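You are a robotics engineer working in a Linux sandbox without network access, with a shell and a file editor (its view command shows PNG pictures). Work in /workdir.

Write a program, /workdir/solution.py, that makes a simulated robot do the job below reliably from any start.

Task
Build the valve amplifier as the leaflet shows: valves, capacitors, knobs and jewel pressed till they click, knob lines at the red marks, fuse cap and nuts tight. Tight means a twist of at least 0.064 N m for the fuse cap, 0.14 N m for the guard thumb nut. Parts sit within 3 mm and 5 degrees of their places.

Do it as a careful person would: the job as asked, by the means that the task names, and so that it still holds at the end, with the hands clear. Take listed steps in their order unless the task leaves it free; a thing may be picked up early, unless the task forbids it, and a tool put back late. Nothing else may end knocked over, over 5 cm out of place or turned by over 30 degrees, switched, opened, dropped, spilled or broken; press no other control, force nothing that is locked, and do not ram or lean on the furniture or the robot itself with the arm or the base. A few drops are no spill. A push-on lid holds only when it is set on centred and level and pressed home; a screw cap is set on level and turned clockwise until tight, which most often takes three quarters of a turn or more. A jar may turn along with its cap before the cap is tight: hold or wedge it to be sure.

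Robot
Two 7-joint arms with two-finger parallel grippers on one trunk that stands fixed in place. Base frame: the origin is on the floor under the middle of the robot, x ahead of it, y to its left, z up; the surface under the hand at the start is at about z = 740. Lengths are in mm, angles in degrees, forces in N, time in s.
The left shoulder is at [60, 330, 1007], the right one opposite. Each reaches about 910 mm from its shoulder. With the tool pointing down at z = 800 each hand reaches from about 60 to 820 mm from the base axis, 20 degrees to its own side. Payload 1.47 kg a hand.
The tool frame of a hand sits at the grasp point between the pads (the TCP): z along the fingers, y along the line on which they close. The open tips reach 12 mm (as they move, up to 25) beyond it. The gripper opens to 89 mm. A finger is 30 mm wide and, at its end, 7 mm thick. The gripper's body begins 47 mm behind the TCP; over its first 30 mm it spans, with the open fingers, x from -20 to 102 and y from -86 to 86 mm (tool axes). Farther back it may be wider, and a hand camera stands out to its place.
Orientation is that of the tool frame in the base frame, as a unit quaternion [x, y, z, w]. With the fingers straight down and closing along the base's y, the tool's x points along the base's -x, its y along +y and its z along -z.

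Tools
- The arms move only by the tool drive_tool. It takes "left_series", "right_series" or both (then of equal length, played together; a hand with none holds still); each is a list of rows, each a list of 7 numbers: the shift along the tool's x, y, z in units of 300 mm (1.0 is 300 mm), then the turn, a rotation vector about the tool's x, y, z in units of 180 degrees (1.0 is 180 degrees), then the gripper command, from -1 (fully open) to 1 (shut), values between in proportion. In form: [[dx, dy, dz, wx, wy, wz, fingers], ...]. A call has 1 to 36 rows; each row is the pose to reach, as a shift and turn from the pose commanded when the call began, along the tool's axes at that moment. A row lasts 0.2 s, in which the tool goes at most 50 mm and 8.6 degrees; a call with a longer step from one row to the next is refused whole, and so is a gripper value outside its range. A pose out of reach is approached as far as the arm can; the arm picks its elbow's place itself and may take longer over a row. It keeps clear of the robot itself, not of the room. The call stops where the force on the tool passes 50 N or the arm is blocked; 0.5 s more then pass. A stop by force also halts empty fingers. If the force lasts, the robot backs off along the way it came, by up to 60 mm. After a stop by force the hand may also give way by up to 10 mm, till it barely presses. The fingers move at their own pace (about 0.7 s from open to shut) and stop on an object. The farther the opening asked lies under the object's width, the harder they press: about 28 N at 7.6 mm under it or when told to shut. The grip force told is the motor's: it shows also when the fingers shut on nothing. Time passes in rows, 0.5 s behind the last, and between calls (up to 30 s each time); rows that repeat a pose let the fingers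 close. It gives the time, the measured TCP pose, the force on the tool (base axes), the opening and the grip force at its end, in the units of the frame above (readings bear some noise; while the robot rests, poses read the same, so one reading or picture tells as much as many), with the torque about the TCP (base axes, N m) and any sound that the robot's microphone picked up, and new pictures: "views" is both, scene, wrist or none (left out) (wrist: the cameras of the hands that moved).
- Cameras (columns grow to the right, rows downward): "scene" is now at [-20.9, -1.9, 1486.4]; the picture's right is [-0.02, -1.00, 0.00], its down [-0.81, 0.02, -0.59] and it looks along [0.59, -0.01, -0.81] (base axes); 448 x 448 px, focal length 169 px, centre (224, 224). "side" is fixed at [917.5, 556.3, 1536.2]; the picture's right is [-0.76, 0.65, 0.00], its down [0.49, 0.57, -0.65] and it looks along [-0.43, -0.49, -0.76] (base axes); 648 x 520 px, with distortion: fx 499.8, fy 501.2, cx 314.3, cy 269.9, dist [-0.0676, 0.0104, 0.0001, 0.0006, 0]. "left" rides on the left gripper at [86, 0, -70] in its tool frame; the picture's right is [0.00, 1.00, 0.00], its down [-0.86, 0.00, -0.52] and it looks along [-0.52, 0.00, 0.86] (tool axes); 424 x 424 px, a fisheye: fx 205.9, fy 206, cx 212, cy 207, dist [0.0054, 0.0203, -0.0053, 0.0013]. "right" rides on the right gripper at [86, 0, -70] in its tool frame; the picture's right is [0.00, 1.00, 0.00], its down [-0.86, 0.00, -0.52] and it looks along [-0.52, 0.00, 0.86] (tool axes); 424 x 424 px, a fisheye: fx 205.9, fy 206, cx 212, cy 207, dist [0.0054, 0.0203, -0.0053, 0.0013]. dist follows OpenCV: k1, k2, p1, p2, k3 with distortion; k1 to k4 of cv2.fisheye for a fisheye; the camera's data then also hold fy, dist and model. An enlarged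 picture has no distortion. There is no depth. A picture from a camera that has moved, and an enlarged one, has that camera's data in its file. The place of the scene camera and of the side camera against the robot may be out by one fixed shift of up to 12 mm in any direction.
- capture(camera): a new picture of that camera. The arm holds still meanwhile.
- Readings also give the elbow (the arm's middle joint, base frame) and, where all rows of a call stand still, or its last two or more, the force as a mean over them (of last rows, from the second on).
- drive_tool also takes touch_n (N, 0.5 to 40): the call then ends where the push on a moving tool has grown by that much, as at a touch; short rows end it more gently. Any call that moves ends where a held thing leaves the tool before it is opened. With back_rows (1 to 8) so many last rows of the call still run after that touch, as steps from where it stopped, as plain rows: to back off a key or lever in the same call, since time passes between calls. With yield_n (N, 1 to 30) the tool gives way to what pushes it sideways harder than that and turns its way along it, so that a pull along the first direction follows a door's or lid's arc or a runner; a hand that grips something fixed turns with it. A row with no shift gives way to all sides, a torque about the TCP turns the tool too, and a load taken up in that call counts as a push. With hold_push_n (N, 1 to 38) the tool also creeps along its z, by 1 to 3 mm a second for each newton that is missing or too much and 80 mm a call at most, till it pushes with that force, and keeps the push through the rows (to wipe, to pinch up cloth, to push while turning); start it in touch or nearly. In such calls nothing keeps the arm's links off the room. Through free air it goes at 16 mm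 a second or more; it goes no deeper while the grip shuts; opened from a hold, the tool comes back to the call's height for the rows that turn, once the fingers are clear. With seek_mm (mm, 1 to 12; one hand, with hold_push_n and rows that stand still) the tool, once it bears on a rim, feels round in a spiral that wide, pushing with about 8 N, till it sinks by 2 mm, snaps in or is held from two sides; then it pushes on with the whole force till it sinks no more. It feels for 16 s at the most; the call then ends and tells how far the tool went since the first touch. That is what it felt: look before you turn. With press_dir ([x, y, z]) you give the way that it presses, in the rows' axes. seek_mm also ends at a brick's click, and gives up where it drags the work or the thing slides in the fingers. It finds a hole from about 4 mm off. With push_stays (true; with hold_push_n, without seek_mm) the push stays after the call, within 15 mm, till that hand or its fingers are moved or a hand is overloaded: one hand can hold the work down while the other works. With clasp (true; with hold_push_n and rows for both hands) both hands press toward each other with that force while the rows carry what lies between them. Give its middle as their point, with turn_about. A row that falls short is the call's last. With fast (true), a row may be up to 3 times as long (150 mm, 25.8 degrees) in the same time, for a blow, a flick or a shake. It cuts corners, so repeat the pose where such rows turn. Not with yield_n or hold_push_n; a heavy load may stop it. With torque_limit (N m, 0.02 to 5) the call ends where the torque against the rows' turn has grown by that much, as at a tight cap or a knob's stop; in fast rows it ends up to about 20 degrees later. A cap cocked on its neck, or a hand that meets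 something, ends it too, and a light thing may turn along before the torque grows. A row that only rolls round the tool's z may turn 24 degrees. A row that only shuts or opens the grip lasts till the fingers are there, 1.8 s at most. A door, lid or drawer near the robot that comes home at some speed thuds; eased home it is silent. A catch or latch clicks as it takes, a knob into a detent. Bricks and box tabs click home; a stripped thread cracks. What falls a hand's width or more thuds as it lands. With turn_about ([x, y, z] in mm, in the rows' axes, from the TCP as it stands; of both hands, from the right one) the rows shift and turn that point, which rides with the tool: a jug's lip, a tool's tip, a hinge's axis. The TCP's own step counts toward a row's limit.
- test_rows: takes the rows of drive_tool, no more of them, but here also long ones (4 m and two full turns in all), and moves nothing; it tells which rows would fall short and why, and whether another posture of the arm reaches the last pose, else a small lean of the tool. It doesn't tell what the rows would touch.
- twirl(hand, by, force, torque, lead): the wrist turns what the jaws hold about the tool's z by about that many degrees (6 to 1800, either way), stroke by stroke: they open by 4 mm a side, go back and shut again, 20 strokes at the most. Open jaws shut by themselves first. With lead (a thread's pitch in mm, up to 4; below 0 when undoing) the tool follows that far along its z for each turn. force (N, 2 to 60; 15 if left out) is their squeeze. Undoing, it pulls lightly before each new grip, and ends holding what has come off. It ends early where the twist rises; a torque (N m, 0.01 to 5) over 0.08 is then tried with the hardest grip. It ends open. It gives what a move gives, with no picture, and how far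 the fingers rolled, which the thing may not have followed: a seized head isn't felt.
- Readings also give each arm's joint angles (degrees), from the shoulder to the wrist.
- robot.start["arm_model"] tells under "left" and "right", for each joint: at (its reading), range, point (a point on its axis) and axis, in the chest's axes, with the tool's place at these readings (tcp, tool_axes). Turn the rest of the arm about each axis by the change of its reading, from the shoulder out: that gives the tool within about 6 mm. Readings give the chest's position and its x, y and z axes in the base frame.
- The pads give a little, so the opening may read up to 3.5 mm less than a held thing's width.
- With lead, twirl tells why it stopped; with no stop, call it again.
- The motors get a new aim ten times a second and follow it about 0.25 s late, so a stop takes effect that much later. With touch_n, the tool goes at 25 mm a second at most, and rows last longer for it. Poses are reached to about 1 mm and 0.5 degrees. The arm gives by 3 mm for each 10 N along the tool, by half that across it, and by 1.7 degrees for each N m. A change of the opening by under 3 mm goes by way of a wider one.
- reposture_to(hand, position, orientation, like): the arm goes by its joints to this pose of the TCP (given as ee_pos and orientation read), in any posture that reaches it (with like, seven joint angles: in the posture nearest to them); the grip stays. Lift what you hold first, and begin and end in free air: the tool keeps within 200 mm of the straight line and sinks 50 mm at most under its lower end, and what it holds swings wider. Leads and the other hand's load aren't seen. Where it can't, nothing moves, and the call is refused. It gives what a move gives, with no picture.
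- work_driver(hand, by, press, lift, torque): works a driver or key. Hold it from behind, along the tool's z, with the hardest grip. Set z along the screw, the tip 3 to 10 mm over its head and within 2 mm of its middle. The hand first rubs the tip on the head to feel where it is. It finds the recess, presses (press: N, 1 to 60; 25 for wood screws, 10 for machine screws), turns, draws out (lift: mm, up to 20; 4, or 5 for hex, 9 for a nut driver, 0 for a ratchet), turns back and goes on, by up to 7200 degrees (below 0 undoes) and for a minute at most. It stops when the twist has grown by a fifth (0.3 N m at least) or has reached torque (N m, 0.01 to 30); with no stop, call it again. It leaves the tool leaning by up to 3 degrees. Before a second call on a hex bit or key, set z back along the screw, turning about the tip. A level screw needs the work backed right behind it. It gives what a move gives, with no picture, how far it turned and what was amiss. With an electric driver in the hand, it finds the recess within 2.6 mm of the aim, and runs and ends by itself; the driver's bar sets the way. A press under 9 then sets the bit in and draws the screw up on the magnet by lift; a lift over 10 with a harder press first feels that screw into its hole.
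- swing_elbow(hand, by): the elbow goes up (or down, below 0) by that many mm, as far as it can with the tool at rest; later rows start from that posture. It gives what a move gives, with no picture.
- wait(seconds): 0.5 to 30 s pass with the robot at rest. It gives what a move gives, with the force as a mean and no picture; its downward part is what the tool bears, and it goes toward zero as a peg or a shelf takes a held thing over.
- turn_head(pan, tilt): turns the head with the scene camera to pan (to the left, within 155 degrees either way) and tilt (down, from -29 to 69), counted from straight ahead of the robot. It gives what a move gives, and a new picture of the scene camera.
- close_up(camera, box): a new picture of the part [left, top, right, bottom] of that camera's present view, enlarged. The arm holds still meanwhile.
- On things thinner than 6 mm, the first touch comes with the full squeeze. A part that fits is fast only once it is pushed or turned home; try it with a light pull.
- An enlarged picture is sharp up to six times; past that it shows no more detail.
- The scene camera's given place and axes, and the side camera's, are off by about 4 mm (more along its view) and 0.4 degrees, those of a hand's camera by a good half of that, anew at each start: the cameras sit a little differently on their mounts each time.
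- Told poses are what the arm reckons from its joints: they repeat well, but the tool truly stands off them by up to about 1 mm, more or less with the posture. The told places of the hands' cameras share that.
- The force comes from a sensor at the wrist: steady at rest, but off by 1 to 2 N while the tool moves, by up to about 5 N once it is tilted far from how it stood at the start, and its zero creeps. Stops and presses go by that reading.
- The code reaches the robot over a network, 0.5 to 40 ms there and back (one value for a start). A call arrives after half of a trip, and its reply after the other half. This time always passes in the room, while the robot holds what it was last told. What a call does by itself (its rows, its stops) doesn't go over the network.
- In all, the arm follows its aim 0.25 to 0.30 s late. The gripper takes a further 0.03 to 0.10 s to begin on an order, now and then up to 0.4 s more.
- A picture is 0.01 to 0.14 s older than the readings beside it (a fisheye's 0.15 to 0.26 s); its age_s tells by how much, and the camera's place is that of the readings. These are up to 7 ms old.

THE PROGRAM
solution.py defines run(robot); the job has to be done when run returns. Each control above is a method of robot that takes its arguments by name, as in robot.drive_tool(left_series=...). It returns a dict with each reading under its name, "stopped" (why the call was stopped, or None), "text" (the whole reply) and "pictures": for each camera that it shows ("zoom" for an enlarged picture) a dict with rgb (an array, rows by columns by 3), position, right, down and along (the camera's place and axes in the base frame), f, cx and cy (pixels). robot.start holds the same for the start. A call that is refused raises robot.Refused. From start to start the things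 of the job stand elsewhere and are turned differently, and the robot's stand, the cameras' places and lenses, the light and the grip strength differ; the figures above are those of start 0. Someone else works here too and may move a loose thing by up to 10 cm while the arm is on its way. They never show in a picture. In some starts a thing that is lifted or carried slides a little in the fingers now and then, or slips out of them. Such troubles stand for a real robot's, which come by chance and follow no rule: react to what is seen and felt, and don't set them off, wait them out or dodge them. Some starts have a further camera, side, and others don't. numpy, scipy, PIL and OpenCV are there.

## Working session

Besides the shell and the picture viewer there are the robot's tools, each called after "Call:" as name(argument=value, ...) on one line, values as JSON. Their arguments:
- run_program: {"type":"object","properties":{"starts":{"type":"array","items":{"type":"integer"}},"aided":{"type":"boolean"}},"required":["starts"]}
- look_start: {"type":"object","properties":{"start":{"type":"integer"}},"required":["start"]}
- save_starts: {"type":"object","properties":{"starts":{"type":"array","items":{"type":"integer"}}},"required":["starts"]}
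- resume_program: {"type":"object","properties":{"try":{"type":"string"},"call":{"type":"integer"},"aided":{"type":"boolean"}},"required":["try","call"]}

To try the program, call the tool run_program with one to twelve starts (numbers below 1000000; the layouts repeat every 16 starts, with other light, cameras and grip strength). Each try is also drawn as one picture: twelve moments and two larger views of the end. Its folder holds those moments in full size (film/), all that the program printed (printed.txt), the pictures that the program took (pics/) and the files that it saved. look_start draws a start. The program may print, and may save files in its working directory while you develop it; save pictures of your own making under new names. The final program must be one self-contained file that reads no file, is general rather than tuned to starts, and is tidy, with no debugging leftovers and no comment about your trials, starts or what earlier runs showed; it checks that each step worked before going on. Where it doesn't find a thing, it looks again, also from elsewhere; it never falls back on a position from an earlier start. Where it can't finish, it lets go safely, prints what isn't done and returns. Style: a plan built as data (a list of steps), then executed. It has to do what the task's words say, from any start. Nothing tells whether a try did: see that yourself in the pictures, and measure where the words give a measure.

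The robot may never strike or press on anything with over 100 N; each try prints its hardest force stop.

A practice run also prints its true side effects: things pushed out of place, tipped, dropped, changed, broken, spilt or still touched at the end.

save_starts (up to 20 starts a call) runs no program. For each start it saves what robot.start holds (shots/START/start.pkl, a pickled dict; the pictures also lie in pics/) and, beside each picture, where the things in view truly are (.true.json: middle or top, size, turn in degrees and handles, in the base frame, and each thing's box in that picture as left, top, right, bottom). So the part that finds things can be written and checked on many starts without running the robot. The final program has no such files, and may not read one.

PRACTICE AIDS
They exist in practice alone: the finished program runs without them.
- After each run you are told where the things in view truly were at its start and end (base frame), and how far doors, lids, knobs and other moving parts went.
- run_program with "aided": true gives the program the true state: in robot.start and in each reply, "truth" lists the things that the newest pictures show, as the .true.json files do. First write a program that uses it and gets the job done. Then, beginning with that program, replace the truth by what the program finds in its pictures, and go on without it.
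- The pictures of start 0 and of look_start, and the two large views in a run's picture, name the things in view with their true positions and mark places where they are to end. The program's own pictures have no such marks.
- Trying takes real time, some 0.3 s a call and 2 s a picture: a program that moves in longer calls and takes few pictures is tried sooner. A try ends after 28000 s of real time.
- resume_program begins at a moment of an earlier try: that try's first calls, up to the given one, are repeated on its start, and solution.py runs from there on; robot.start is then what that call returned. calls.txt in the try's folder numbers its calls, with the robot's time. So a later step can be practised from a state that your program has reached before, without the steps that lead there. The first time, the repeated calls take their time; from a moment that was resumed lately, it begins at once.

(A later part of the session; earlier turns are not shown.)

View /workdir/runs/043_start117/film.png

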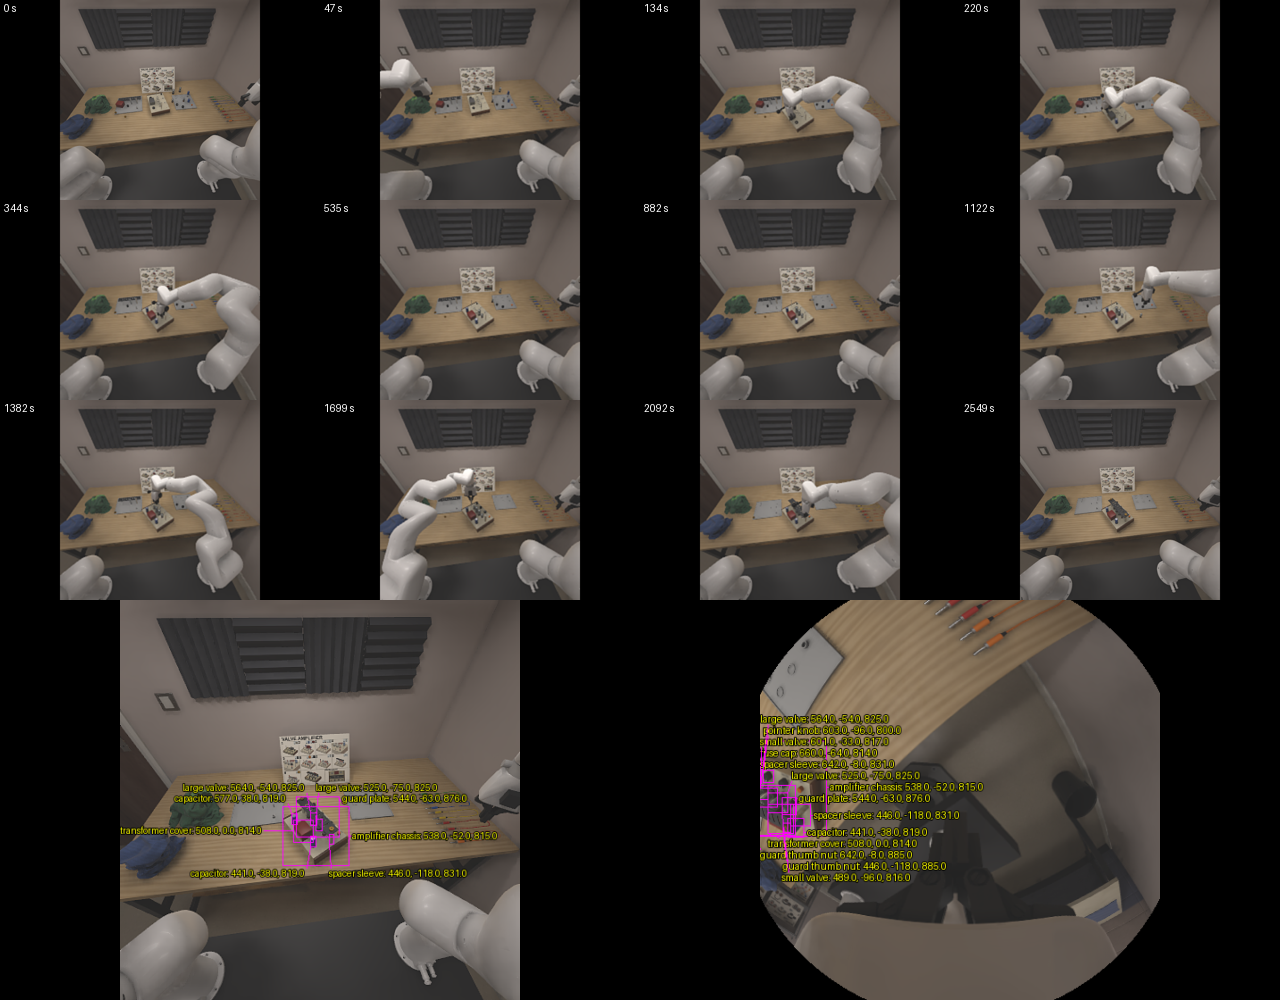

